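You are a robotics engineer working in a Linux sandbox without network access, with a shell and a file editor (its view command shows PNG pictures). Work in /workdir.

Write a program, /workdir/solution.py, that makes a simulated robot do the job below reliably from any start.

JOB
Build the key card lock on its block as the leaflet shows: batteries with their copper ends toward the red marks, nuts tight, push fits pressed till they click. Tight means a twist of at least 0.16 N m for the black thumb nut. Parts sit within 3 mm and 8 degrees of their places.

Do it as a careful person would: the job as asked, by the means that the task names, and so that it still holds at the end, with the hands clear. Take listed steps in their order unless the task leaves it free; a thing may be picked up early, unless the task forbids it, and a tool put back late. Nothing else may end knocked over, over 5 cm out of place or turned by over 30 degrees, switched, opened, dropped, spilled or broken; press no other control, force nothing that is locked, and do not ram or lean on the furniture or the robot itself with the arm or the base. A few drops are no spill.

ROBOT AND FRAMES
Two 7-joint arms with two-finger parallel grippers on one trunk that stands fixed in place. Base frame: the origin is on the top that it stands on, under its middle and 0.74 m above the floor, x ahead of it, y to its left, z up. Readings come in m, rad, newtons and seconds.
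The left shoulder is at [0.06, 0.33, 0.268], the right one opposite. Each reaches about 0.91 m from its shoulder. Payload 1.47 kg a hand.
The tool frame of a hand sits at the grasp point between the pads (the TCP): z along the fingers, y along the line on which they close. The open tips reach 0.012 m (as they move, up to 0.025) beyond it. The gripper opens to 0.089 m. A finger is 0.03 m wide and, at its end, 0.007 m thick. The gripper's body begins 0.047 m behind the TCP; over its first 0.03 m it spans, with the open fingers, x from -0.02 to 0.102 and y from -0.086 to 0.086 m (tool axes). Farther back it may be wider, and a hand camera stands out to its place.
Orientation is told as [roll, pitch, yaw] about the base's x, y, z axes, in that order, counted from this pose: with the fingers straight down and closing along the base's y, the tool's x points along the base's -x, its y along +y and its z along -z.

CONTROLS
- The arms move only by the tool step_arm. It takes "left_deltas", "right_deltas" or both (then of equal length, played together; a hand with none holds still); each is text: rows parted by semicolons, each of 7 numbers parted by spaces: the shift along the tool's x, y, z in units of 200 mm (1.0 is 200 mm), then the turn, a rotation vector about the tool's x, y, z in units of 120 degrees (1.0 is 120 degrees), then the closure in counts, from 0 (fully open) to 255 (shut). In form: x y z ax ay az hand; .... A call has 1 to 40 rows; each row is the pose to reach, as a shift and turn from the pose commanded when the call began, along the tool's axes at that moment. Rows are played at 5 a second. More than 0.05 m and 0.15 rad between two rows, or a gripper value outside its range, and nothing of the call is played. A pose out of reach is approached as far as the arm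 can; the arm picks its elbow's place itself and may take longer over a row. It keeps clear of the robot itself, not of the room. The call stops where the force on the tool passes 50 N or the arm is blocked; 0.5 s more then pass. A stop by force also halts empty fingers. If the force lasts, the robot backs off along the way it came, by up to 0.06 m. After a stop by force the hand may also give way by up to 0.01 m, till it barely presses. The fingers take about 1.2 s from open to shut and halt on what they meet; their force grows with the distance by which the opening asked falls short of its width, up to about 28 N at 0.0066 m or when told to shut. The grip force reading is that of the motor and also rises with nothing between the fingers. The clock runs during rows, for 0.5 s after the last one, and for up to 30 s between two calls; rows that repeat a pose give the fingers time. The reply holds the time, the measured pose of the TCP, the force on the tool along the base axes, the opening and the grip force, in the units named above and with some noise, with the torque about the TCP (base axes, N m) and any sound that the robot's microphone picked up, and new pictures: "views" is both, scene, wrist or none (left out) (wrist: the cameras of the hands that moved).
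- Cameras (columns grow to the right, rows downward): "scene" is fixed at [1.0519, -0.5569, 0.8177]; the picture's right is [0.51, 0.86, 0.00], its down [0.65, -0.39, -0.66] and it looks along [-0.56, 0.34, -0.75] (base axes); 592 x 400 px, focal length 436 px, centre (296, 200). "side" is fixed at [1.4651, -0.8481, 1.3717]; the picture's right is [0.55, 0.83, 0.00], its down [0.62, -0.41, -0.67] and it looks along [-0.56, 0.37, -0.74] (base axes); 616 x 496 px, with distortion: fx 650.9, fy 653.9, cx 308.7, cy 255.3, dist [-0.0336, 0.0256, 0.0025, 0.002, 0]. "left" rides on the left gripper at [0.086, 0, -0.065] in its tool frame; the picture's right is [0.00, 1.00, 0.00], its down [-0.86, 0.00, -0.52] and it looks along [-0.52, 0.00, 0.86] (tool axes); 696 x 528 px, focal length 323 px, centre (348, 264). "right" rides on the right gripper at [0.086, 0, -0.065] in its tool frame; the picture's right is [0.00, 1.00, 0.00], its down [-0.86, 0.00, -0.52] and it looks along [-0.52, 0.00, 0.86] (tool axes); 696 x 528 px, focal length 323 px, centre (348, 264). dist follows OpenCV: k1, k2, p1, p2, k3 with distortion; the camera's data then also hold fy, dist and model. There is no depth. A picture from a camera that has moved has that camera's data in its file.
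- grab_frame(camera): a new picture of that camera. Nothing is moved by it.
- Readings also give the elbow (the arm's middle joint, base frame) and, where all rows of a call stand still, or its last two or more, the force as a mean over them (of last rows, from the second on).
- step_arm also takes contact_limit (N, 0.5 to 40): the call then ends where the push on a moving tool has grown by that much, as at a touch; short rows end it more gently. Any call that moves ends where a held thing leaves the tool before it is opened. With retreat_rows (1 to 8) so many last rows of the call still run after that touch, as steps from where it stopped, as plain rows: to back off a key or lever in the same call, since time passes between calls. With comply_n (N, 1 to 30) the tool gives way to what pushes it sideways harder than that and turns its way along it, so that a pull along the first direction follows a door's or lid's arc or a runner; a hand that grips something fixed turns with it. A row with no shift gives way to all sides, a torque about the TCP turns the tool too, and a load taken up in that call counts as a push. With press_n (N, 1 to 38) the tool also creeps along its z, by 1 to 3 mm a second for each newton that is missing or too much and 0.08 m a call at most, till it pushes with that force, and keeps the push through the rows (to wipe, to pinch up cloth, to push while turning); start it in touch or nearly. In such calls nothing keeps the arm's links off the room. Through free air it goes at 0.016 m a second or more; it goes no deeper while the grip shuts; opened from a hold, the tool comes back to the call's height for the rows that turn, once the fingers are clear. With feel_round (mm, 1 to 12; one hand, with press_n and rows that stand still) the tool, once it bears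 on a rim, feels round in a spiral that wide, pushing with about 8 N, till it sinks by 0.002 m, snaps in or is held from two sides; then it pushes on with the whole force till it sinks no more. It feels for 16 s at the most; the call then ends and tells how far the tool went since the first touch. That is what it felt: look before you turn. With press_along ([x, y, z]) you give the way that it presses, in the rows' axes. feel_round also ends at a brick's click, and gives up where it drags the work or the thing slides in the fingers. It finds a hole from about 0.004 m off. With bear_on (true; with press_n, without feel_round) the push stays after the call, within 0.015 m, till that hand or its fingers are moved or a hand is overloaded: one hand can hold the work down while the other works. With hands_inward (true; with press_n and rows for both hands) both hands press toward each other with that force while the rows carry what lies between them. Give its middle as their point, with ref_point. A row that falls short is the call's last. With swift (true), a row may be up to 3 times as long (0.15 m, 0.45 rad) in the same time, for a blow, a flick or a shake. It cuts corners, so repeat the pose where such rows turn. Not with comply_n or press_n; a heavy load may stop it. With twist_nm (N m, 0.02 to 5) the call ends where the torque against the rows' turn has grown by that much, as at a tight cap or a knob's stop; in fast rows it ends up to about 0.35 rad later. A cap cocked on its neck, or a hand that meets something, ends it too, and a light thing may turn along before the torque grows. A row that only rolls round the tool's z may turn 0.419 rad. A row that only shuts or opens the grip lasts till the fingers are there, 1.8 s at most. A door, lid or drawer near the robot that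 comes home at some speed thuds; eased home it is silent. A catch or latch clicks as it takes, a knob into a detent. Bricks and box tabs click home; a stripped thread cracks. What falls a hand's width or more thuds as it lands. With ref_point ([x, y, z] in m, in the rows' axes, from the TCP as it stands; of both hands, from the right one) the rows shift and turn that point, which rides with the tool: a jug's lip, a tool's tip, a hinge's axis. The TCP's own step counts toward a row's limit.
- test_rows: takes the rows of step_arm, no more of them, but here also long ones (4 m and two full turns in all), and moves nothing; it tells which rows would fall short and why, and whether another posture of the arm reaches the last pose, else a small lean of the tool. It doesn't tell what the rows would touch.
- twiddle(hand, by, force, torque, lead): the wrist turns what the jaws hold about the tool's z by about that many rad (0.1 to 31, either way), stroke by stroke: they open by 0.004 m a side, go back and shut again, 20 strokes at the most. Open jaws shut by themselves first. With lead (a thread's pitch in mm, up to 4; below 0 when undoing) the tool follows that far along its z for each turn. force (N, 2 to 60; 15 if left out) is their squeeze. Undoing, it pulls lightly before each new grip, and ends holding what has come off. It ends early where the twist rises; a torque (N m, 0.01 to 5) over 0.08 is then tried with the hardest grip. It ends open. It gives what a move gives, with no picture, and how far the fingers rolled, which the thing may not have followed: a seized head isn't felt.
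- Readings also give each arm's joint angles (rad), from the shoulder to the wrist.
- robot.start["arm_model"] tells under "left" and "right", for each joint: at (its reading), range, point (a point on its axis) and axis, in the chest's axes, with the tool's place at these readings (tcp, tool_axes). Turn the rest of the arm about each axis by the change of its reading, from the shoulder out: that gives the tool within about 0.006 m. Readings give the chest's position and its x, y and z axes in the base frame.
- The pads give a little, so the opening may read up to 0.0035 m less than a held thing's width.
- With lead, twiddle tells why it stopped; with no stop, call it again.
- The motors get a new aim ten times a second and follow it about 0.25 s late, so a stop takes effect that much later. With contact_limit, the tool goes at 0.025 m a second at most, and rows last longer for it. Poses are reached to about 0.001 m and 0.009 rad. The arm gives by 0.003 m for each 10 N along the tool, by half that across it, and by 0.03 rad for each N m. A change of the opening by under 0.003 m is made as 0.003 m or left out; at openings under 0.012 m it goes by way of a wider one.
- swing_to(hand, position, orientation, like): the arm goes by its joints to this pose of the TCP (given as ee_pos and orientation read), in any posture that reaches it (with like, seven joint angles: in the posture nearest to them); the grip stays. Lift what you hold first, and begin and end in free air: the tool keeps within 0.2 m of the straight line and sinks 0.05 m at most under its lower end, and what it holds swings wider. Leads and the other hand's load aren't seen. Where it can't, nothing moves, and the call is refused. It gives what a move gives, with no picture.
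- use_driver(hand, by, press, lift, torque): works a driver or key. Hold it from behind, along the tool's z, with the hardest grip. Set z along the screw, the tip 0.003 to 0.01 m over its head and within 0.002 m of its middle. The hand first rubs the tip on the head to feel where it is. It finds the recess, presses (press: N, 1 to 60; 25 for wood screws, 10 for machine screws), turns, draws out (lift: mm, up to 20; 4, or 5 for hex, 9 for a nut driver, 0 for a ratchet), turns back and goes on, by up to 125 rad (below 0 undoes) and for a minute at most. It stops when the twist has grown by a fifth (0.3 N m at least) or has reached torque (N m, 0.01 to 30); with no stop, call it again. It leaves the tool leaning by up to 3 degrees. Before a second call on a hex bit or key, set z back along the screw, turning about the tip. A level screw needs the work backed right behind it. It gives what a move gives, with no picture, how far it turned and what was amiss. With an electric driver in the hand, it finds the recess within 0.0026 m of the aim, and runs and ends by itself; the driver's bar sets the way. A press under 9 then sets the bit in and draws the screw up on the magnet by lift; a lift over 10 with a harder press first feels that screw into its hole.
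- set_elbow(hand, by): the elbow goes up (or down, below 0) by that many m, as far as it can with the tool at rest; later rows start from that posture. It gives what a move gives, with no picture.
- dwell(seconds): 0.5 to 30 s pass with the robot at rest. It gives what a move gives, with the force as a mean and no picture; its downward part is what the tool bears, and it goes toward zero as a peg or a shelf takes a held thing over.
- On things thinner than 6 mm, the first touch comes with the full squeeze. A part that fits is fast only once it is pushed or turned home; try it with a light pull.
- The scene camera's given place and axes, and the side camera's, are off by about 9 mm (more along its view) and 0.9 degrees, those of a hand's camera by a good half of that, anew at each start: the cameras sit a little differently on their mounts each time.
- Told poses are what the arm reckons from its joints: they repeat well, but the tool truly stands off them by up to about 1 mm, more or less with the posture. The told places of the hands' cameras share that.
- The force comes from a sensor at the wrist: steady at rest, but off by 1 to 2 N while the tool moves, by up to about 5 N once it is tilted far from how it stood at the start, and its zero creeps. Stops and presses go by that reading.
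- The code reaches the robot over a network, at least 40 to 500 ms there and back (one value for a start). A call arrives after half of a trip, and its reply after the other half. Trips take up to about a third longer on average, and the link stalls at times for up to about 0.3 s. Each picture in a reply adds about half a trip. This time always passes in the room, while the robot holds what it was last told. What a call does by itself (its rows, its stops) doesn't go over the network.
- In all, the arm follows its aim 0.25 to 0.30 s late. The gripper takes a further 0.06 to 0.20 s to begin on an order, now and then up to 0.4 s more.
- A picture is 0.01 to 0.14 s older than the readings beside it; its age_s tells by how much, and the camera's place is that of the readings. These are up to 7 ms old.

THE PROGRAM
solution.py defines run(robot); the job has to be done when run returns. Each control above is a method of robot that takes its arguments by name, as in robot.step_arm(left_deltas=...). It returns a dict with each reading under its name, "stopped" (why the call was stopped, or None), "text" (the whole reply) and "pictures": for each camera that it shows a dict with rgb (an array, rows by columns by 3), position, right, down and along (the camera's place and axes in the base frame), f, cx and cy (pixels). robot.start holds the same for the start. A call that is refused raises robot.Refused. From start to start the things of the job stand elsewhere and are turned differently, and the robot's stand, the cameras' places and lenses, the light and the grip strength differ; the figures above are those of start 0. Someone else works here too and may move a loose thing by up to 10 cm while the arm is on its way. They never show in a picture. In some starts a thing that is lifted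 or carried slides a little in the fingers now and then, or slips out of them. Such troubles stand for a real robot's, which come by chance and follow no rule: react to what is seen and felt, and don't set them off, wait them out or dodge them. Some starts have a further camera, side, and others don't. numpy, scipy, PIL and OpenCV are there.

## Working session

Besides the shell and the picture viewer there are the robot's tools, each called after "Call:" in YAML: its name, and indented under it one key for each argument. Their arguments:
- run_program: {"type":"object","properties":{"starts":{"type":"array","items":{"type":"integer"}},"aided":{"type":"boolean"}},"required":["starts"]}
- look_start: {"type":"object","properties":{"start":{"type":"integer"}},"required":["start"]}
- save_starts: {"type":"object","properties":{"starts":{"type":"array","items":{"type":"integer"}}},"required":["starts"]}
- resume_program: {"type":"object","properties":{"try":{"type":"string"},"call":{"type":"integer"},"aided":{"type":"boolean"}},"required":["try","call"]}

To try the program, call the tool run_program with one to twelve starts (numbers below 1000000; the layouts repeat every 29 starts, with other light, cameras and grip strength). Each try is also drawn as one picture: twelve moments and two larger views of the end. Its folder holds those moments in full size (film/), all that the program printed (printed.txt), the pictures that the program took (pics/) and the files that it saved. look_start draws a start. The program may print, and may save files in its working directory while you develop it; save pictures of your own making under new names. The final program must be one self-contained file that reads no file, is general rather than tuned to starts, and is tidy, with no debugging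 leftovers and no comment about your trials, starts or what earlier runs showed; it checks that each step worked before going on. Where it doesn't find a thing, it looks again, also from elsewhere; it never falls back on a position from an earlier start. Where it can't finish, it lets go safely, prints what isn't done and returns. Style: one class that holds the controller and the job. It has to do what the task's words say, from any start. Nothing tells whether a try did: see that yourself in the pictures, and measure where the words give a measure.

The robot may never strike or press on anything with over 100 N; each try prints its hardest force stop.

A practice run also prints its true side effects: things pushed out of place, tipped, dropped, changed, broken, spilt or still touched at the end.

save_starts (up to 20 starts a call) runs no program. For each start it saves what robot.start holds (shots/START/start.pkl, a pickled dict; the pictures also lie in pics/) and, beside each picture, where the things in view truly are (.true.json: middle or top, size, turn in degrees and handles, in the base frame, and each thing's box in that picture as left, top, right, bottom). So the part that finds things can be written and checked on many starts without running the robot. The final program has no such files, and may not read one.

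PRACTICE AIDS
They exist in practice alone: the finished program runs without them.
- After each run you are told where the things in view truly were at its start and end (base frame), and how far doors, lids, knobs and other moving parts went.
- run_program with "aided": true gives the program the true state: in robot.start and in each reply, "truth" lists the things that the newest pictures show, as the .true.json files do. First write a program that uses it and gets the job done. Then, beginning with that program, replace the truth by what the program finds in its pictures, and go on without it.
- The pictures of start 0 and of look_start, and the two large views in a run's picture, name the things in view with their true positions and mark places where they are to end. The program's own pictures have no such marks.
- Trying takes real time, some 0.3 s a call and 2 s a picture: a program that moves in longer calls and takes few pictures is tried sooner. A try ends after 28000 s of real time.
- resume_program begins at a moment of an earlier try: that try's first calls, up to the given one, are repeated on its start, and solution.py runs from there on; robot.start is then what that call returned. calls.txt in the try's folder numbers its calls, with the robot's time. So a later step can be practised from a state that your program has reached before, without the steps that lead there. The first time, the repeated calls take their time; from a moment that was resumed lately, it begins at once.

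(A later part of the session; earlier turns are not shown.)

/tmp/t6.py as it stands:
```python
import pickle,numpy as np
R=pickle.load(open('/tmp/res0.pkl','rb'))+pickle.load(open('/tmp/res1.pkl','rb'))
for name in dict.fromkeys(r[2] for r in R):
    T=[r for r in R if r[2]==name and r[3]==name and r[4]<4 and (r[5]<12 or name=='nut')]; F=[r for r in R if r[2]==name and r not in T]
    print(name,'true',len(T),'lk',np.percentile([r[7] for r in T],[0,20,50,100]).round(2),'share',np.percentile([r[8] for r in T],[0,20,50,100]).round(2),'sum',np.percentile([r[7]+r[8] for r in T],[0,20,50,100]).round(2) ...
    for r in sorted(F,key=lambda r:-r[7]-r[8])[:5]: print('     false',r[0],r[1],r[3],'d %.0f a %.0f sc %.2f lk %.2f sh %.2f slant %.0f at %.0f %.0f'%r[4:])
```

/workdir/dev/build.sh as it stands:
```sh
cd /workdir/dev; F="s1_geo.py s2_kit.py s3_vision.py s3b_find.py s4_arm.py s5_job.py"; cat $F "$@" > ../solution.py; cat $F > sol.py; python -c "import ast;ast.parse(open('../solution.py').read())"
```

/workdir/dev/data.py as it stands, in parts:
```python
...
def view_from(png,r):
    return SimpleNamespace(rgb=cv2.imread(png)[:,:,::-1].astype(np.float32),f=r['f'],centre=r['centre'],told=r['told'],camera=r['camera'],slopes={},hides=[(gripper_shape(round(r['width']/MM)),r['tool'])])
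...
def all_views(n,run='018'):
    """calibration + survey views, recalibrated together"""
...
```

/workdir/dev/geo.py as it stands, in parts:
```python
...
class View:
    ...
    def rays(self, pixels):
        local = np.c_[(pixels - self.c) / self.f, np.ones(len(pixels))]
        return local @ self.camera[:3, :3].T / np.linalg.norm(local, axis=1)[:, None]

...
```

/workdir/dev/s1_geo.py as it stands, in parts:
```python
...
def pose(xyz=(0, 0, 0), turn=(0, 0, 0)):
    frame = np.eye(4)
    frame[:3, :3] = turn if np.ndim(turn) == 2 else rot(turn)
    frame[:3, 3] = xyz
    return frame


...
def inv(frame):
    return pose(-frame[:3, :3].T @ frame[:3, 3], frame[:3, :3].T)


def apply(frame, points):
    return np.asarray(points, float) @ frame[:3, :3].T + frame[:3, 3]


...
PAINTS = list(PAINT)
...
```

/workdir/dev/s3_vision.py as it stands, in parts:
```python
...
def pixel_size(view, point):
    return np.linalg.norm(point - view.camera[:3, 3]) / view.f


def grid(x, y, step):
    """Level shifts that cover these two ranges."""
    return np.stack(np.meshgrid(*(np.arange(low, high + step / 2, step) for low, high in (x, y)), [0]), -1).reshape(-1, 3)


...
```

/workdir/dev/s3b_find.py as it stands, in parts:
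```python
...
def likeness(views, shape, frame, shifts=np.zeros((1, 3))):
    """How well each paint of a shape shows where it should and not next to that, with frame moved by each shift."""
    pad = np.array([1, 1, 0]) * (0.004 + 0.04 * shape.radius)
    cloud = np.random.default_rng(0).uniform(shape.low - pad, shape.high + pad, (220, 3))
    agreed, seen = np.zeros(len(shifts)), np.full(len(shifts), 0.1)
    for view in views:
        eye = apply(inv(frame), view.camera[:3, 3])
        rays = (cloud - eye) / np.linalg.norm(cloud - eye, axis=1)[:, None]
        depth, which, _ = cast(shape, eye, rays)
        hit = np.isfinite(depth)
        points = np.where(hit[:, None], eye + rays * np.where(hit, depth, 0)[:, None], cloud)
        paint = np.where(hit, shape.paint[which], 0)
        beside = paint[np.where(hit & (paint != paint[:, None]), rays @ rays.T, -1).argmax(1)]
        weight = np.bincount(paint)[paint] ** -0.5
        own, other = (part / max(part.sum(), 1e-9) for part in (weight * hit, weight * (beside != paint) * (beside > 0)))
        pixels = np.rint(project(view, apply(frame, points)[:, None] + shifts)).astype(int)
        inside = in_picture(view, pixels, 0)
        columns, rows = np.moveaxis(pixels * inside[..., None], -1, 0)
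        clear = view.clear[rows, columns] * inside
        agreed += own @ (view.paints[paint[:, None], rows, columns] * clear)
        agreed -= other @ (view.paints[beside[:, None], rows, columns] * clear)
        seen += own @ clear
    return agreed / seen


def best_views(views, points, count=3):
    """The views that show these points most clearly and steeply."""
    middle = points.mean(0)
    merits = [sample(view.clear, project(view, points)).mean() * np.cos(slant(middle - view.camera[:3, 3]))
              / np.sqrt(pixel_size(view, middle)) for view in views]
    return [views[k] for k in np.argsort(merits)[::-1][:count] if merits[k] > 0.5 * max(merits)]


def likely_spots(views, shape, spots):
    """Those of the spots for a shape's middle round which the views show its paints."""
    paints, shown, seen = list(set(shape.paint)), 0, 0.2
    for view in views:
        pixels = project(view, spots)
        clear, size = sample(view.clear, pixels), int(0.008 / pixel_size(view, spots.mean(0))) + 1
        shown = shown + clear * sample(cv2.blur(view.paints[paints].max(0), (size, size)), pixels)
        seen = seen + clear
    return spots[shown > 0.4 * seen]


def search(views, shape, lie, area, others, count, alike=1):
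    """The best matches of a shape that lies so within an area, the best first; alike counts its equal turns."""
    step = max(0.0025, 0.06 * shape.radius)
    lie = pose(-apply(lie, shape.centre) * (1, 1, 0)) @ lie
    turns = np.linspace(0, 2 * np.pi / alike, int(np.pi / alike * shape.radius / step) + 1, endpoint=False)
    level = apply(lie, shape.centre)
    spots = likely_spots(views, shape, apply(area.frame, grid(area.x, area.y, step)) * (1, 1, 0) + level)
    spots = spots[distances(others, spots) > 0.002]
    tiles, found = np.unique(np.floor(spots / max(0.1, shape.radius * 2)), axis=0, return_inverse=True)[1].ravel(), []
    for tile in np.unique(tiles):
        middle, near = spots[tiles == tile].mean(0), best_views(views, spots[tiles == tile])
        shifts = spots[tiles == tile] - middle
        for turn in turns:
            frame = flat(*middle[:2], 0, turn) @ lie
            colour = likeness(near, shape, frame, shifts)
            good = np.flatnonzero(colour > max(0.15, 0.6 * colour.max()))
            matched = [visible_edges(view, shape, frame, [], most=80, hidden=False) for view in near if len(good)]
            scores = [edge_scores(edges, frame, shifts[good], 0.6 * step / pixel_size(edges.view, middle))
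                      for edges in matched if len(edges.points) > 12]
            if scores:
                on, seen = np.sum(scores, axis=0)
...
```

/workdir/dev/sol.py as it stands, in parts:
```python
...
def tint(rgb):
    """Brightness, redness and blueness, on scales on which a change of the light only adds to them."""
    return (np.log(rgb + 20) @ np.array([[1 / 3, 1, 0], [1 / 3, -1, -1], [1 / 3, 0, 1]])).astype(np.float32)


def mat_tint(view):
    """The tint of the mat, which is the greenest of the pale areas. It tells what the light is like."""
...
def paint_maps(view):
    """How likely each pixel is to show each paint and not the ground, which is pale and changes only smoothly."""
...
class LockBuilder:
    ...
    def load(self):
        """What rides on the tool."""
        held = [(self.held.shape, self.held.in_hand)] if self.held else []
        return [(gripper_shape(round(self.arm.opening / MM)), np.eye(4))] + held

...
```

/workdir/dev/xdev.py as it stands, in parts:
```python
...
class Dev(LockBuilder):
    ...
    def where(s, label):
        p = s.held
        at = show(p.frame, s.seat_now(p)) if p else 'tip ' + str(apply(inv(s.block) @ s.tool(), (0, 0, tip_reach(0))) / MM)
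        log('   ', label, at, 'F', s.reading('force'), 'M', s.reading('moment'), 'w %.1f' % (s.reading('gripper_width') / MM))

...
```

View /tmp/m.png

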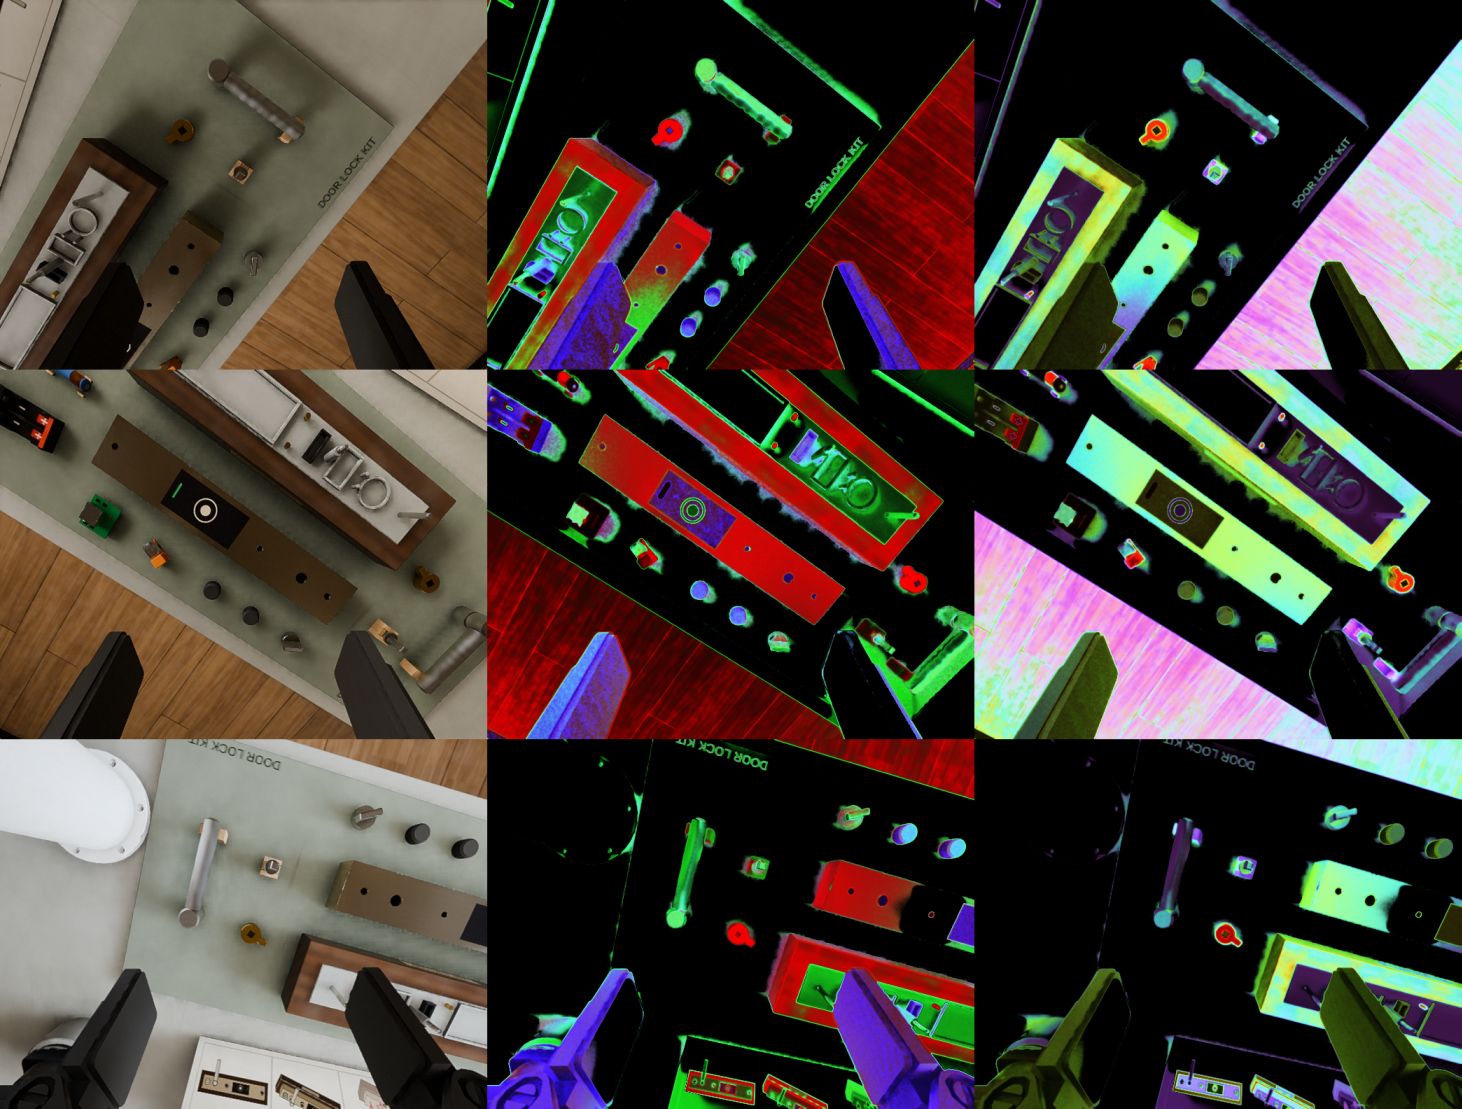

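```bash
cd /tmp; export OMP_NUM_THREADS=1; (timeout 560 python t5.py 0 5 & timeout 560 python t5.py 1 5; wait); python t6.py
```

```text
{'maps': 1.5, 'cover': 2.9, 'holder': 4.6, 'lever': 2.6, 'battery': 3.7, 'reader': 3.8, 'motor': 2.4, 'follower': 1.0, 'spindle': 1.2, 'nut': 0.3, 'turn': 1.4}
{'maps': 1.5, 'cover': 2.3, 'holder': 4.2, 'lever': 5.1, 'battery': 6.2, 'reader': 7.2, 'motor': 5.1, 'follower': 1.4, 'spindle': 1.9, 'nut': 0.5, 'turn': 3.2}
cover true 10 lk [0.47 0.53 0.62 0.77] share [0.4  0.54 0.67 0.8 ] sum [0.94 1.02 1.35 1.54]
     false 22 3 - d 70 a 180 sc 0.00 lk 0.57 sh 0.60 slant 0 at -70 -117
     false 10 2 - d 69 a 180 sc 0.00 lk 0.57 sh 0.49 slant 0 at -70 -117
     false 9 3 - d 70 a 180 sc 0.00 lk 0.50 sh 0.53 slant 0 at -71 -117
     false 13 3 - d 70 a 180 sc 0.00 lk 0.51 sh 0.42 slant 0 at -70 -117
     false 5 1 - d 70 a 180 sc 0.00 lk 0.43 sh 0.48 slant 0 at -70 -117
holder true 10 lk [0.33 0.41 0.55 0.65] share [0.75 0.82 0.88 0.91] sum [1.24 1.25 1.37 1.55]
     false 10 2 - d 25 a 180 sc 0.00 lk 0.33 sh 0.53 slant 0 at -260 -154
     false 13 2 - d 25 a 180 sc 0.00 lk 0.29 sh 0.57 slant 0 at -261 -153
     false 17 2 - d 25 a 180 sc 0.00 lk 0.29 sh 0.56 slant 0 at -261 -154
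     false 20 2 - d 57 a 0 sc 0.00 lk 0.28 sh 0.55 slant 0 at -343 -160
     false 13 2 holder d 1 a 180 sc 0.00 lk 0.28 sh 0.55 slant 0 at -287 -155
lever true 7 lk [0.31 0.32 0.32 0.37] share [0.49 0.67 0.72 0.82] sum [0.81 0.99 1.05 1.15]
     false 9 1 lever d 3 a 179 sc 0.00 lk 0.29 sh 0.58 slant 0 at 320 -86
     false 22 1 lever d 1 a 179 sc 0.00 lk 0.29 sh 0.56 slant 0 at 320 -84
     false 20 1 lever d 3 a 179 sc 0.00 lk 0.23 sh 0.60 slant 0 at 321 -86
     false 26 2 lever d 4 a 0 sc 0.00 lk 0.39 sh 0.41 slant 0 at 320 -87
     false 10 2 - d 22 a 180 sc 0.00 lk 0.24 sh 0.54 slant 0 at 321 -105
battery true 40 lk [0.44 0.5  0.55 0.65] share [0.67 0.78 0.86 0.95] sum [1.23 1.32 1.4  1.57]
     false 9 1 battery d 15 a 180 sc 0.00 lk 0.38 sh 0.82 slant 0 at -230 -28
     false 9 1 battery d 15 a 180 sc 0.00 lk 0.33 sh 0.82 slant 0 at -316 -83
     false 17 1 battery d 15 a 180 sc 0.00 lk 0.31 sh 0.77 slant 0 at -316 -83
     false 5 1 battery d 15 a 179 sc 0.00 lk 0.38 sh 0.69 slant 0 at -230 -28
     false 20 1 battery d 15 a 178 sc 0.00 lk 0.33 sh 0.72 slant 0 at -316 -83
reader true 10 lk [0.25 0.34 0.44 0.51] share [0.54 0.6  0.68 0.81] sum [0.87 0.97 1.08 1.3 ]
     false 17 2 reader d 4 a 90 sc 0.00 lk 0.39 sh 0.37 slant 0 at -142 -197
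     false 13 2 reader d 3 a 90 sc 0.00 lk 0.36 sh 0.36 slant 0 at -139 -197
     false 26 2 reader d 4 a 90 sc 0.00 lk 0.39 sh 0.29 slant 0 at -142 -197
     false 9 2 reader d 7 a 96 sc 0.00 lk 0.29 sh 0.37 slant 0 at -135 -195
     false 5 2 reader d 4 a 90 sc 0.00 lk 0.34 sh 0.31 slant 0 at -142 -197
motor true 10 lk [0.2  0.27 0.41 0.49] share [0.59 0.65 0.75 0.88] sum [0.86 1.03 1.1  1.3 ]
     false 13 1 motor d 20 a 179 sc 0.00 lk 0.33 sh 0.69 slant 0 at -42 -208
     false 5 2 motor d 20 a 177 sc 0.00 lk 0.38 sh 0.62 slant 0 at -42 -208
     false 9 1 motor d 19 a 178 sc 0.00 lk 0.20 sh 0.71 slant 0 at -42 -208
     false 17 2 motor d 20 a 178 sc 0.00 lk 0.35 sh 0.54 slant 0 at -42 -208
     false 17 2 motor d 11 a 86 sc 0.00 lk 0.36 sh 0.53 slant 0 at -56 -211
follower true 10 lk [0.39 0.44 0.49 0.54] share [0.41 0.51 0.6  0.81] sum [0.82 0.98 1.07 1.3 ]
     false 22 2 follower d 8 a 92 sc 0.00 lk 0.45 sh 0.60 slant 0 at 243 -35
     false 22 2 follower d 12 a 179 sc 0.00 lk 0.40 sh 0.61 slant 0 at 250 -32
     false 13 1 follower d 7 a 91 sc 0.00 lk 0.49 sh 0.47 slant 0 at 243 -35
     false 17 2 follower d 7 a 84 sc 0.00 lk 0.49 sh 0.47 slant 0 at 243 -35
     false 26 2 follower d 8 a 95 sc 0.00 lk 0.45 sh 0.48 slant 0 at 243 -35
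spindle true 10 lk [0.27 0.3  0.4  0.45] share [0.73 0.76 0.84 0.94] sum [1.13 1.15 1.19 1.28]
     false 22 2 - d 116 a 28 sc 0.00 lk 0.44 sh 0.22 slant 0 at 249 -268
     false 13 1 - d 58 a 18 sc 0.00 lk 0.17 sh 0.39 slant 0 at -343 -152
     false 13 1 motor d 6 a 43 sc 0.00 lk 0.19 sh 0.36 slant 0 at -62 -195
     false 5 1 - d 34 a 21 sc 0.00 lk 0.19 sh 0.35 slant 0 at -297 -90
     false 17 1 - d 148 a 34 sc 0.00 lk 0.23 sh 0.31 slant 0 at -422 -212
nut true 26 lk [0.62 0.67 0.71 0.77] share [0.75 0.78 0.84 0.94] sum [1.44 1.51 1.55 1.62]
     false 13 2 turn d 2 a 1 sc 0.00 lk 0.34 sh 0.43 slant 0 at 155 -199
     false 26 2 turn d 1 a 8 sc 0.00 lk 0.25 sh 0.42 slant 0 at 154 -201
     false 5 2 - d 68 a 14 sc 0.00 lk 0.38 sh 0.27 slant 0 at -218 -148
     false 17 2 turn d 4 a 11 sc 0.00 lk 0.27 sh 0.37 slant 0 at 152 -197
     false 24 2 - d 73 a 10 sc 0.00 lk 0.40 sh 0.16 slant 0 at -213 -156
turn true 14 lk [0.47 0.5  0.53 0.59] share [0.54 0.69 0.78 0.88] sum [1.11 1.2  1.32 1.46]
     false 17 3 turn d 0 a 29 sc 0.00 lk 0.47 sh 0.63 slant 0 at 155 -200
     false 20 2 turn d 1 a 34 sc 0.00 lk 0.49 sh 0.61 slant 0 at 155 -200
     false 13 2 turn d 1 a 73 sc 0.00 lk 0.52 sh 0.53 slant 0 at 156 -201
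     false 5 2 turn d 0 a 49 sc 0.00 lk 0.43 sh 0.60 slant 0 at 155 -200
     false 9 1 reader d 9 a 82 sc 0.00 lk 0.48 sh 0.49 slant 0 at -149 -201
```

```bash
cat > /tmp/t6.py <<'E'
import pickle,numpy as np,sys
R=pickle.load(open('/tmp/res0.pkl','rb'))+pickle.load(open('/tmp/res1.pkl','rb'))
for name in dict.fromkeys(r[2] for r in R):
    out=[]
    for n in sorted({r[0] for r in R}):
        A=[r for r in R if r[2]==name and r[0]==n]
        T=[r for r in A if r[3]==name and r[4]<4 and (r[5]<12 or name=='nut')]; F=[r for r in A if r not in T]
        if not T: out.append(f'{n}:MISS'); continue
        t=(min if name in('battery',) else max)(T,key=lambda r:r[7]+r[8]); f=max(F,key=lambda r:r[7]+r[8]) if F else [0]*9
        out.append('%d:%.2f(%+.2f%+.2f)'%(n,t[7]+t[8],t[7]-f[7],t[8]-f[8]))
    print('%-8s'%name,' '.join(out).replace('0.','.'))
for r in R:
    if r[2] in sys.argv[1:] : print(r[0],r[1],r[3],'d %.0f a %.0f sc %.2f lk %.2f sh %.2f slant %.0f at %.0f %.0f'%r[4:])
E
python /tmp/t6.py lever | head -48
```

```text
cover    2:.94(+.08+.03) 5:1.46(+.24+.32) 9:1.34(+.14+.18) 10:1.54(+.20+.28) 13:1.36(+.19+.25) 17:1.36(+.24+.53) 20:1.20(+.16+.19) 22:1.38(+.04+.18) 24:1.02(+.11+.10) 26:1.02(-.21+.51)
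holder   2:1.29(+.27+.23) 5:1.46(+.29+.34) 9:1.25(+.15+.34) 10:1.55(+.32+.36) 13:1.45(+.30+.30) 17:1.47(+.35+.27) 20:1.25(+.14+.28) 22:1.24(+.15+.37) 24:1.33(+.29+.26) 26:1.42(+.31+.30)
lever    2:MISS 5:1.08(+.03+.47) 9:1.14(+.03+.23) 10:1.05(+.11+.17) 13:MISS 17:.98(+.12+.27) 20:1.05(+.08+.14) 22:1.15(+.07+.22) 24:.81(+.16+.23) 26:MISS
battery  2:1.23(+.09+.23) 5:1.35(+.08+.21) 9:1.39(+.08+.11) 10:1.38(+.09+.27) 13:1.41(+.11+.25) 17:1.40(+.17+.15) 20:1.31(+.16+.10) 22:1.31(+.23+.18) 24:1.23(+.18+.10) 26:1.24(+.23+.15)
reader   2:.97(+.08+.30) 5:1.17(+.11+.41) 9:1.06(+.07+.33) 10:1.12(+.12+.41) 13:1.24(+.12+.40) 17:1.30(+.12+.43) 20:.87(+.00+.29) 22:1.05(+.06+.53) 24:.95(+.10+.30) 26:1.11(+.05+.38)
motor    2:1.04(+.09+.14) 5:1.15(+.03+.13) 9:1.06(+.01+.14) 10:1.00(+.11+.05) 13:1.30(+.16+.13) 17:1.28(+.05+.34) 20:1.12(+.10+.15) 22:.86(+.02+.08) 24:1.17(+.20+.17) 26:1.09(+.10+.18)
follower 2:1.00(+.03+.19) 5:.94(+.02+.07) 9:.99(+.05+.07) 10:1.13(+.05+.19) 13:1.20(+.01+.23) 17:1.24(+.05+.23) 20:1.00(+.03+.12) 22:1.30(+.04+.21) 24:.82(+.02+.14) 26:1.28(+.04+.30)
spindle  2:1.13(+.25+.41) 5:1.19(+.15+.49) 9:1.20(+.12+.53) 10:1.18(+.21+.48) 13:1.26(+.28+.42) 17:1.28(+.21+.53) 20:1.15(+.11+.61) 22:1.28(-.04+.66) 24:1.15(+.21+.47) 26:1.22(+.13+.59)
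nut      2:1.54(+.43+.66) 5:1.55(+.28+.62) 9:1.51(+.36+.62) 10:1.57(+.30+.78) 13:1.62(+.35+.51) 17:1.61(+.44+.52) 20:1.54(+.51+.61) 22:1.54(+.77+.77) 24:1.47(+.29+.62) 26:1.58(+.52+.39)
turn     2:1.13(+.19+.23) 5:1.31(+.04+.23) 9:1.39(+.07+.36) 10:1.34(+.25+.43) 13:1.46(+.07+.34) 17:1.38(+.08+.19) 20:1.33(+.07+.16) 22:1.34(-.03+.53) 24:1.12(+.14+.27) 26:1.31(+.06+.41)
2 2 lever d 4 a 5 sc 0.00 lk 0.21 sh 0.29 slant 0 at 324 -82
2 1 - d 113 a 90 sc 0.00 lk 0.15 sh 0.35 slant 0 at 300 -214
2 2 lever d 1 a 179 sc 0.00 lk 0.14 sh 0.33 slant 0 at 320 -84
2 1 - d 132 a 90 sc 0.00 lk 0.13 sh 0.32 slant 0 at 337 -214
2 1 - d 131 a 96 sc 0.00 lk 0.15 sh 0.20 slant 0 at 324 -219
9 1 lever d 1 a 0 sc 0.00 lk 0.32 sh 0.82 slant 0 at 320 -82
9 1 lever d 3 a 179 sc 0.00 lk 0.29 sh 0.58 slant 0 at 320 -86
9 1 - d 22 a 179 sc 0.00 lk 0.24 sh 0.34 slant 0 at 320 -61
9 1 turn d 11 a 60 sc 0.00 lk 0.13 sh 0.36 slant 0 at 154 -189
9 2 nut d 15 a 97 sc 0.00 lk 0.15 sh 0.24 slant 0 at 73 -194
13 1 - d 78 a 84 sc 0.00 lk 0.16 sh 0.39 slant 0 at -270 -231
13 2 lever d 14 a 9 sc 0.00 lk 0.31 sh 0.21 slant 0 at 326 -96
13 1 - d 82 a 92 sc 0.00 lk 0.13 sh 0.29 slant 0 at -261 -233
13 1 - d 131 a 95 sc 0.00 lk 0.14 sh 0.26 slant 0 at 323 -220
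13 1 - d 77 a 10 sc 0.00 lk 0.18 sh 0.22 slant 0 at -402 -112
20 1 lever d 1 a 0 sc 0.00 lk 0.31 sh 0.74 slant 0 at 321 -82
20 1 lever d 3 a 179 sc 0.00 lk 0.23 sh 0.60 slant 0 at 321 -86
20 1 - d 186 a 4 sc 0.00 lk 0.35 sh 0.14 slant 0 at 407 -248
20 1 - d 36 a 157 sc 0.00 lk 0.16 sh 0.27 slant 0 at -26 -193
20 1 nut d 15 a 93 sc 0.00 lk 0.17 sh 0.16 slant 0 at 36 -191
24 2 lever d 1 a 1 sc 0.00 lk 0.32 sh 0.49 slant 0 at 321 -83
24 1 - d 37 a 88 sc 0.00 lk 0.16 sh 0.26 slant 0 at -11 -191
24 2 nut d 16 a 94 sc 0.00 lk 0.20 sh 0.18 slant 0 at 73 -193
24 2 nut d 11 a 90 sc 0.00 lk 0.13 sh 0.19 slant 0 at 92 -190
24 1 - d 96 a 141 sc 0.00 lk 0.17 sh 0.15 slant 0 at -419 -120
5 2 lever d 1 a 0 sc 0.00 lk 0.35 sh 0.72 slant 0 at 320 -83
5 1 - d 70 a 94 sc 0.00 lk 0.33 sh 0.25 slant 0 at -355 -167
5 3 - d 66 a 92 sc 0.00 lk 0.29 sh 0.13 slant 0 at -32 -59
5 3 - d 89 a 94 sc 0.00 lk 0.27 sh 0.14 slant 0 at -70 -61
5 1 - d 69 a 86 sc 0.00 lk 0.17 sh 0.24 slant 0 at -354 -165
10 2 lever d 1 a 0 sc 0.00 lk 0.35 sh 0.70 slant 0 at 320 -83
10 2 - d 22 a 180 sc 0.00 lk 0.24 sh 0.54 slant 0 at 321 -105
10 2 lever d 2 a 180 sc 0.00 lk 0.18 sh 0.52 slant 0 at 321 -85
10 1 - d 40 a 0 sc 0.00 lk 0.20 sh 0.35 slant 0 at 320 -123
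10 1 - d 80 a 1 sc 0.00 lk 0.12 sh 0.28 slant 0 at -395 -132
17 2 lever d 1 a 1 sc 0.00 lk 0.32 sh 0.66 slant 0 at 321 -83
17 2 lever d 13 a 180 sc 0.00 lk 0.20 sh 0.39 slant 0 at 320 -70
17 1 - d 161 a 118 sc 0.00 lk 0.18 sh 0.30 slant 0 at -434 -216
```

```bash
cat > /tmp/t8.py <<'E'
exec(open('/workdir/dev/data.py').read())
rows=[]
for n,k in ((2,6),(13,6),(26,6),(24,6)):
    views,B=all_views(n); v=views[k]; P=paint_maps(v)
    seen = tint(cv2.GaussianBlur(v.rgb, (0, 0), 0.7)) - mat_tint(v)
    soft = cv2.GaussianBlur(seen, (0, 0), 1.2)
    rough = cv2.morphologyEx(soft, cv2.MORPH_GRADIENT, np.ones((5, 5))) @ np.float32([1, 2, 2])
    g=lambda *names: np.dstack([P[PAINTS.index(a)] for a in names])*255
    rows.append(np.hstack([a[30:330,150:600] for a in (v.rgb,g('brass','steel','grey'),np.dstack([rough*700,(rough>.18)*120,seen[...,1]*1000]))]))
im=np.clip(np.vstack(rows),0,255); cv2.imwrite('/tmp/m.png',np.uint8(im[:,:,::-1]))
E
python /tmp/t8.py
```

```text
(no output)
```

View /tmp/m.png

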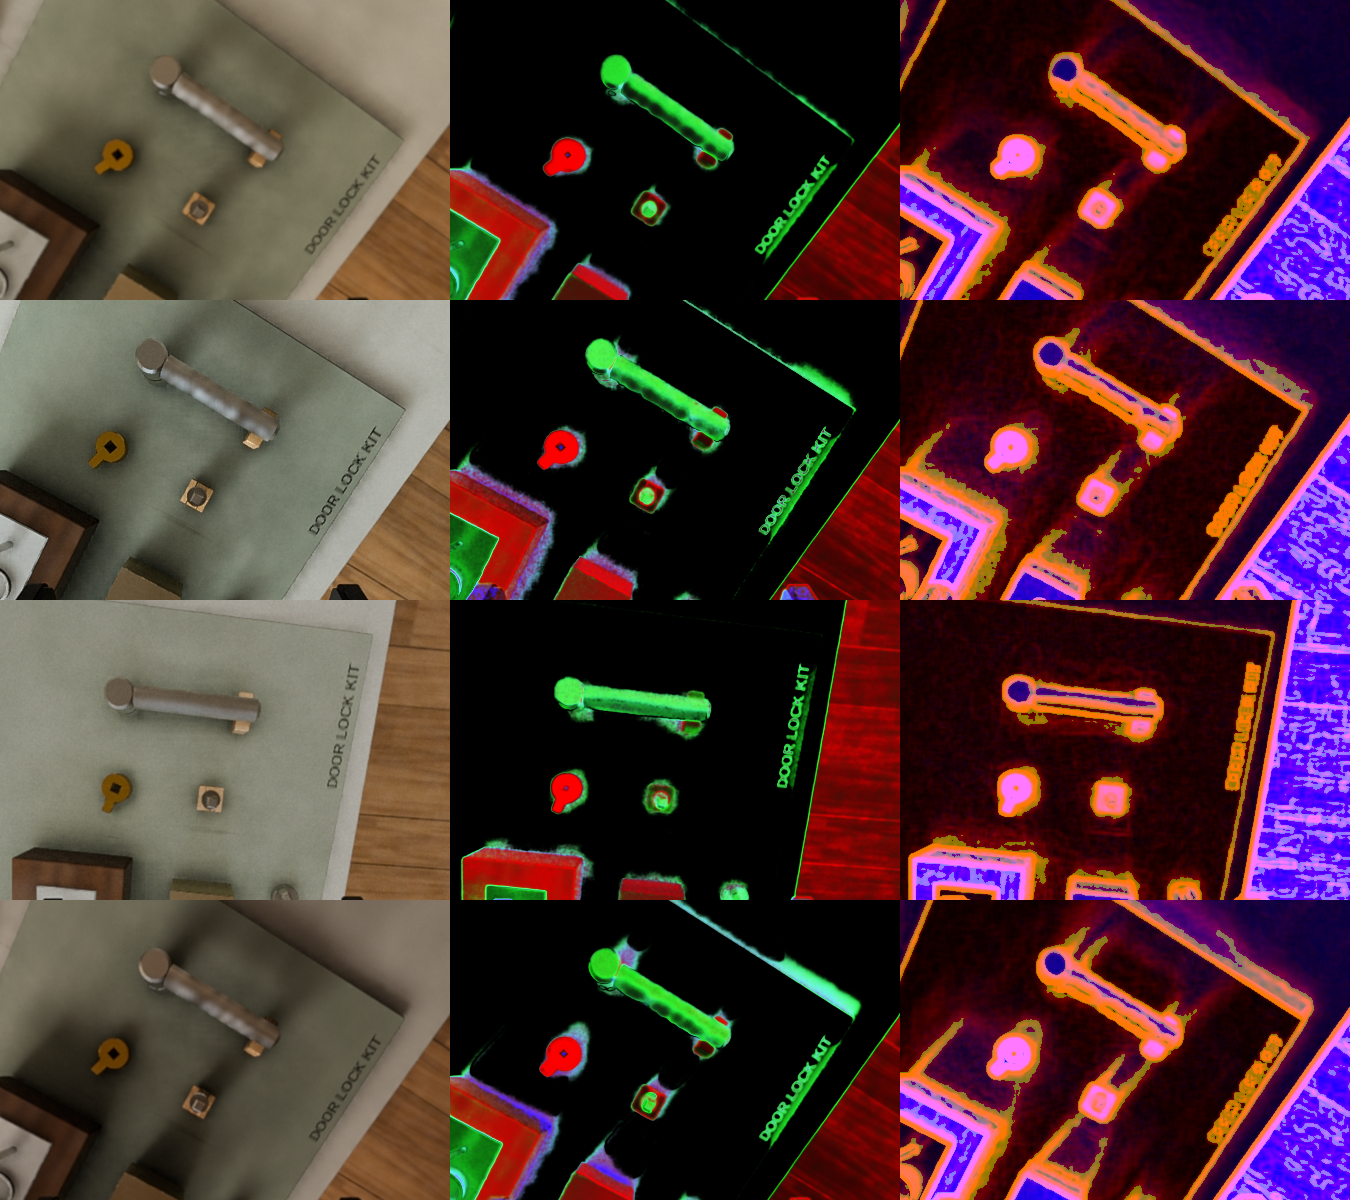

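```bash
cd /workdir/dev && python - <<'E'
s=open('s3b_find.py').read()
s=s.replace('''        beside = paint[np.where(hit & (paint != paint[:, None]), rays @ rays.T, -1).argmax(1)]
        weight = np.bincount(paint)[paint] ** -0.5
''','''        beside, group = paint[np.where(hit & (paint != paint[:, None]), rays @ rays.T, -1).argmax(1)], hit * (which + 1)
        weight = np.bincount(group)[group] ** -0.6
''')
s=s.replace('''    lie = pose(-apply(lie, shape.centre) * (1, 1, 0)) @ lie
''','''    core = apply(lie, shape.mid[shape.half.prod(1).argmax()])
    lie = pose(-core * (1, 1, 0)) @ lie
''').replace('''    level = apply(lie, shape.centre)
''','').replace("* (1, 1, 0) + level)","* (1, 1, 0) + core * (0, 0, 1))")
s=s.replace("Those of the spots for a shape's middle round","Those of the spots for a shape's biggest solid round")
open('s3b_find.py','w').write(s)
E
sh build.sh; cd /tmp; export OMP_NUM_THREADS=1; (timeout 560 python t5.py 0 5 & timeout 560 python t5.py 1 5; wait); python t6.py
```

```text
{'maps': 1.5, 'cover': 2.5, 'holder': 4.7, 'lever': 2.8, 'battery': 3.7, 'reader': 3.8, 'motor': 2.3, 'follower': 0.9, 'spindle': 0.9, 'nut': 0.3, 'turn': 1.3}
{'maps': 1.5, 'cover': 1.9, 'holder': 4.4, 'lever': 5.9, 'battery': 6.5, 'reader': 6.7, 'motor': 4.3, 'follower': 1.3, 'spindle': 2.0, 'nut': 0.5, 'turn': 3.3}
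cover    2:MISS 5:MISS 9:1.23(+.08+.18) 10:1.38(+.19+.28) 13:1.26(+.19+.25) 17:1.30(+.22+.23) 20:1.05(+.08+.19) 22:MISS 24:.90(+.06+.10) 26:.96(-.26+.51)
holder   2:1.31(+.28+.23) 5:1.47(+.29+.34) 9:1.30(+.18+.34) 10:1.56(+.33+.36) 13:1.49(+.33+.30) 17:1.48(+.34+.27) 20:1.27(+.15+.28) 22:1.28(+.21+.26) 24:1.35(+.32+.26) 26:1.42(+.26+.30)
lever    2:.76(+.09+.15) 5:1.04(-.04+.47) 9:1.08(+.09+.21) 10:1.13(+.15+.13) 13:.86(+.05+.21) 17:.96(+.12+.29) 20:1.00(+.12+.12) 22:1.08(+.10+.21) 24:.76(+.11+.26) 26:.94(+.11+.30)
battery  2:1.16(+.17+.34) 5:1.28(+.10+.21) 9:1.31(+.12+.11) 10:1.32(+.16+.26) 13:1.34(+.15+.25) 17:1.32(+.14+.22) 20:1.24(+.21+.10) 22:1.21(+.16+.20) 24:1.12(+.19+.15) 26:1.14(+.21+.23)
reader   2:.82(+.03+.27) 5:1.04(+.13+.40) 9:.94(+.05+.34) 10:1.01(+.09+.38) 13:1.10(+.06+.39) 17:1.19(+.11+.46) 20:MISS 22:.93(-.06+.69) 24:.81(-.04+.34) 26:.96(+.01+.39)
motor    2:1.07(+.18+.26) 5:1.19(+.10+.11) 9:1.08(+.04+.06) 10:1.03(+.14+.09) 13:1.32(+.19+.32) 17:1.31(+.07+.34) 20:1.13(+.13+.15) 22:.88(+.05+.06) 24:1.16(+.21+.17) 26:1.13(+.28+.28)
follower 2:1.03(+.11+.19) 5:.98(+.09+.07) 9:1.04(+.10+.07) 10:1.16(+.12+.18) 13:1.23(+.17+.19) 17:1.27(+.12+.23) 20:1.03(+.11+.12) 22:1.35(+.14+.21) 24:.85(+.09+.14) 26:1.30(+.12+.29)
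spindle  2:1.21(+.16+.57) 5:1.17(+.03+.57) 9:1.13(+.05+.53) 10:1.09(+.11+.48) 13:1.18(+.13+.46) 17:1.20(+.10+.53) 20:1.07(+.02+.55) 22:1.23(-.17+.23) 24:1.08(+.12+.47) 26:1.17(+.07+.59)
nut      2:1.52(+.51+.65) 5:1.54(+.27+.62) 9:1.50(+.36+.62) 10:1.57(+.30+.78) 13:1.62(+.34+.51) 17:1.60(+.45+.52) 20:1.53(+.49+.60) 22:1.55(+.58+.32) 24:1.47(+.35+.57) 26:1.57(+.51+.39)
turn     2:1.16(+.23+.23) 5:1.30(+.03+.23) 9:1.39(+.20+.48) 10:1.34(+.24+.43) 13:1.46(+.07+.34) 17:1.39(+.12+.21) 20:1.42(+.16+.23) 22:1.34(-.02+.53) 24:1.12(+.18+.26) 26:1.46(+.19+.45)
```

```bash
cd /workdir/dev && python - <<'E'
s=open('s3b_find.py').read()
s=s.replace("weight = np.bincount(group)[group] ** -0.6","weight = (np.bincount(group)[group] + 6.0) ** -0.6")
s=s.replace("int(0.008 / pixel_size(view, spots.mean(0))) + 1","int(width / pixel_size(view, spots.mean(0))) + 1")
s=s.replace("paints, shown, seen = list(set(shape.paint)), 0, 0.2","paints, width, shown, seen = list(set(shape.paint)), 0.7 * (shape.high - shape.low)[:2].min(), 0, 0.2")
s=s.replace("shown > 0.4 * seen","shown > 0.35 * seen")
s=s.replace('''        middle, near = spots[tiles == tile].mean(0), best_views(views, spots[tiles == tile])
        shifts = spots[tiles == tile] - middle
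''','''        middle = spots[tiles == tile].mean(0)
        shifts = spots[tiles == tile] - middle
        near = best_views(views, middle + (shifts[:, None] + grid((-1, 1), (-1, 1), 1) * shape.radius / 2).reshape(-1, 3))
''')
open('s3b_find.py','w').write(s)
s=open('data.py').read()
s+='''def eight_views(n):
    views,B=all_views(n); r=pickle.load(open(f'/workdir/runs/018_start{n}/k_block.pkl','rb')); v=view_from(f'/workdir/runs/018_start{n}/k_block.png',r)
    v.camera=v.told@inv(views[0].told)@views[0].camera
    for w in views: w.slopes={}
    return views+[v],B
'''
open('data.py','w').write(s)
E
sed -i 's/all_views/eight_views/' /tmp/t5.py
sh build.sh; cd /tmp; export OMP_NUM_THREADS=1; (timeout 560 python t5.py 0 5 & timeout 560 python t5.py 1 5; wait); python t6.py
```

```text
{'maps': 1.8, 'cover': 3.6, 'holder': 5.3, 'lever': 3.3, 'battery': 5.7, 'reader': 5.2, 'motor': 3.1, 'follower': 1.6, 'spindle': 1.1, 'nut': 0.4, 'turn': 1.4}
{'maps': 1.7, 'cover': 3.7, 'holder': 7.1, 'lever': 6.1, 'battery': 10.7, 'reader': 9.8, 'motor': 7.0, 'follower': 3.1, 'spindle': 2.9, 'nut': 0.7, 'turn': 4.8}
cover    2:.94(+.12+.23) 5:1.34(+.18+.28) 9:1.35(+.12+.25) 10:1.48(+.22+.27) 13:1.38(+.24+.20) 17:1.40(+.19+.27) 20:1.31(+.15+.24) 22:MISS 24:1.07(+.19+.23) 26:1.29(+.16+.29)
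holder   2:1.30(+.21+.28) 5:1.20(+.24+.21) 9:1.24(+.16+.33) 10:1.51(+.27+.35) 13:1.34(+.26+.23) 17:1.48(+.27+.31) 20:1.26(+.18+.29) 22:1.14(+.10+.29) 24:1.32(+.25+.28) 26:1.26(+.20+.27)
lever    2:.66(+.11+.16) 5:1.06(-.00+.46) 9:1.10(+.05+.21) 10:.99(+.18+.14) 13:.78(+.08-.02) 17:1.05(+.08+.37) 20:1.01(+.10+.19) 22:1.06(+.13+.26) 24:.67(+.15+.10) 26:.99(+.14+.25)
battery  2:1.22(+.15+.19) 5:1.12(+.10+.10) 9:1.37(+.13+.12) 10:1.39(+.17+.22) 13:1.17(+.15+.13) 17:1.33(+.16+.18) 20:1.32(+.23+.08) 22:1.23(+.23+.15) 24:1.21(+.11+.15) 26:1.21(+.20+.19)
reader   2:.89(+.08+.28) 5:.98(+.11+.35) 9:1.05(+.06+.34) 10:1.08(+.08+.40) 13:1.21(+.10+.41) 17:1.28(+.11+.46) 20:.86(+.01+.28) 22:.88(+.06+.34) 24:.93(+.07+.31) 26:1.01(+.02+.32)
motor    2:1.08(+.10+.19) 5:1.03(+.00+.11) 9:1.10(+.04+.17) 10:1.11(+.14+.09) 13:1.19(+.16+.02) 17:1.31(+.08+.20) 20:1.17(+.14+.24) 22:.88(+.05+.04) 24:1.16(+.21+.17) 26:1.12(+.14+.41)
follower 2:1.02(+.10+.19) 5:1.05(+.06+.17) 9:1.07(+.10+.07) 10:1.23(+.17+.17) 13:1.19(+.13+.26) 17:1.34(+.13+.26) 20:1.18(+.16+.14) 22:1.23(+.17+.23) 24:.88(+.10+.14) 26:1.28(+.11+.28)
spindle  2:.94(+.15+.34) 5:1.11(+.13+.48) 9:1.14(+.06+.55) 10:1.13(+.22+.43) 13:1.03(+.14+.29) 17:1.20(+.19+.43) 20:.97(+.08+.39) 22:1.04(-.22+.08) 24:1.03(-.07+.46) 26:1.20(+.17+.55)
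nut      2:1.48(+.44+.56) 5:1.51(+.26+.64) 9:1.49(+.46+.50) 10:1.57(+.30+.77) 13:1.45(+.30+.35) 17:1.63(+.39+.53) 20:1.56(+.45+.73) 22:1.55(+.59+.35) 24:1.40(+.36+.48) 26:1.58(+.48+.37)
turn     2:1.20(+.24+.23) 5:1.23(+.03+.17) 9:1.25(-.13+.50) 10:1.34(+.22+.45) 13:1.34(+.05+.20) 17:1.42(+.06+.21) 20:1.28(+.14+.15) 22:1.34(-.06+.58) 24:1.13(+.06+.26) 26:1.46(+.22+.47)
```

```bash
cd /tmp; python t6.py cover spindle | grep -E "^(22|24) "; cat > /tmp/t8.py <<'E'
exec(open('/workdir/dev/data.py').read())
views,B=eight_views(22); ims=[]
for k in (7,5,0,1):
    v=views[k]; P=paint_maps(v)
    g=lambda *names: np.dstack([P[PAINTS.index(a)] for a in names])*255
    ims.append(np.hstack([v.rgb,g('bronze','white','black')]))
im=np.clip(np.vstack([np.hstack(ims[:2]),np.hstack(ims[2:])]),0,255); cv2.imwrite('/tmp/m.png',cv2.resize(np.uint8(im[:,:,::-1]),None,fx=.55,fy=.55,interpolation=cv2.INTER_AREA))
E
python /tmp/t8.py
```

```text
24 3 cover d 1 a 0 sc 0.00 lk 0.61 sh 0.46 slant 0 at -0 -118
24 3 - d 61 a 180 sc 0.00 lk 0.42 sh 0.23 slant 0 at -61 -118
24 2 - d 58 a 13 sc 0.00 lk 0.19 sh 0.07 slant 0 at -211 -130
24 1 holder d 16 a 18 sc 0.00 lk 0.12 sh 0.06 slant 0 at -271 -160
24 1 - d 54 a 165 sc 0.00 lk 0.08 sh 0.06 slant 0 at -337 -141
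24 3 spindle d 1 a 0 sc 0.00 lk 0.33 sh 0.70 slant 0 at 246 -115
24 1 - d 117 a 6 sc 0.00 lk 0.41 sh 0.25 slant 0 at -320 -267
24 3 spindle d 10 a 1 sc 0.00 lk 0.20 sh 0.26 slant 0 at 254 -115
24 2 - d 149 a 25 sc 0.00 lk 0.12 sh 0.22 slant 0 at 260 119
24 1 - d 119 a 16 sc 0.00 lk 0.19 sh 0.11 slant 0 at -432 -146
22 3 - d 70 a 180 sc 0.00 lk 0.48 sh 0.52 slant 0 at -70 -117
22 3 cover d 5 a 2 sc 0.00 lk 0.48 sh 0.34 slant 0 at -0 -112
22 3 - d 67 a 180 sc 0.00 lk 0.34 sh 0.30 slant 0 at 177 -117
22 2 - d 115 a 160 sc 0.00 lk 0.38 sh 0.09 slant 0 at 250 -263
22 2 - d 49 a 93 sc 0.00 lk 0.26 sh 0.14 slant 0 at -140 -250
22 1 - d 142 a 29 sc 0.00 lk 0.53 sh 0.65 slant 0 at 280 -268
22 2 spindle d 1 a 0 sc 0.00 lk 0.31 sh 0.73 slant 0 at 245 -115
22 1 - d 154 a 29 sc 0.00 lk 0.31 sh 0.57 slant 0 at 293 -267
22 3 nut d 3 a 3 sc 0.00 lk 0.12 sh 0.27 slant 0 at 24 -197
22 2 - d 106 a 19 sc 0.00 lk 0.12 sh 0.05 slant 0 at -318 -256
```

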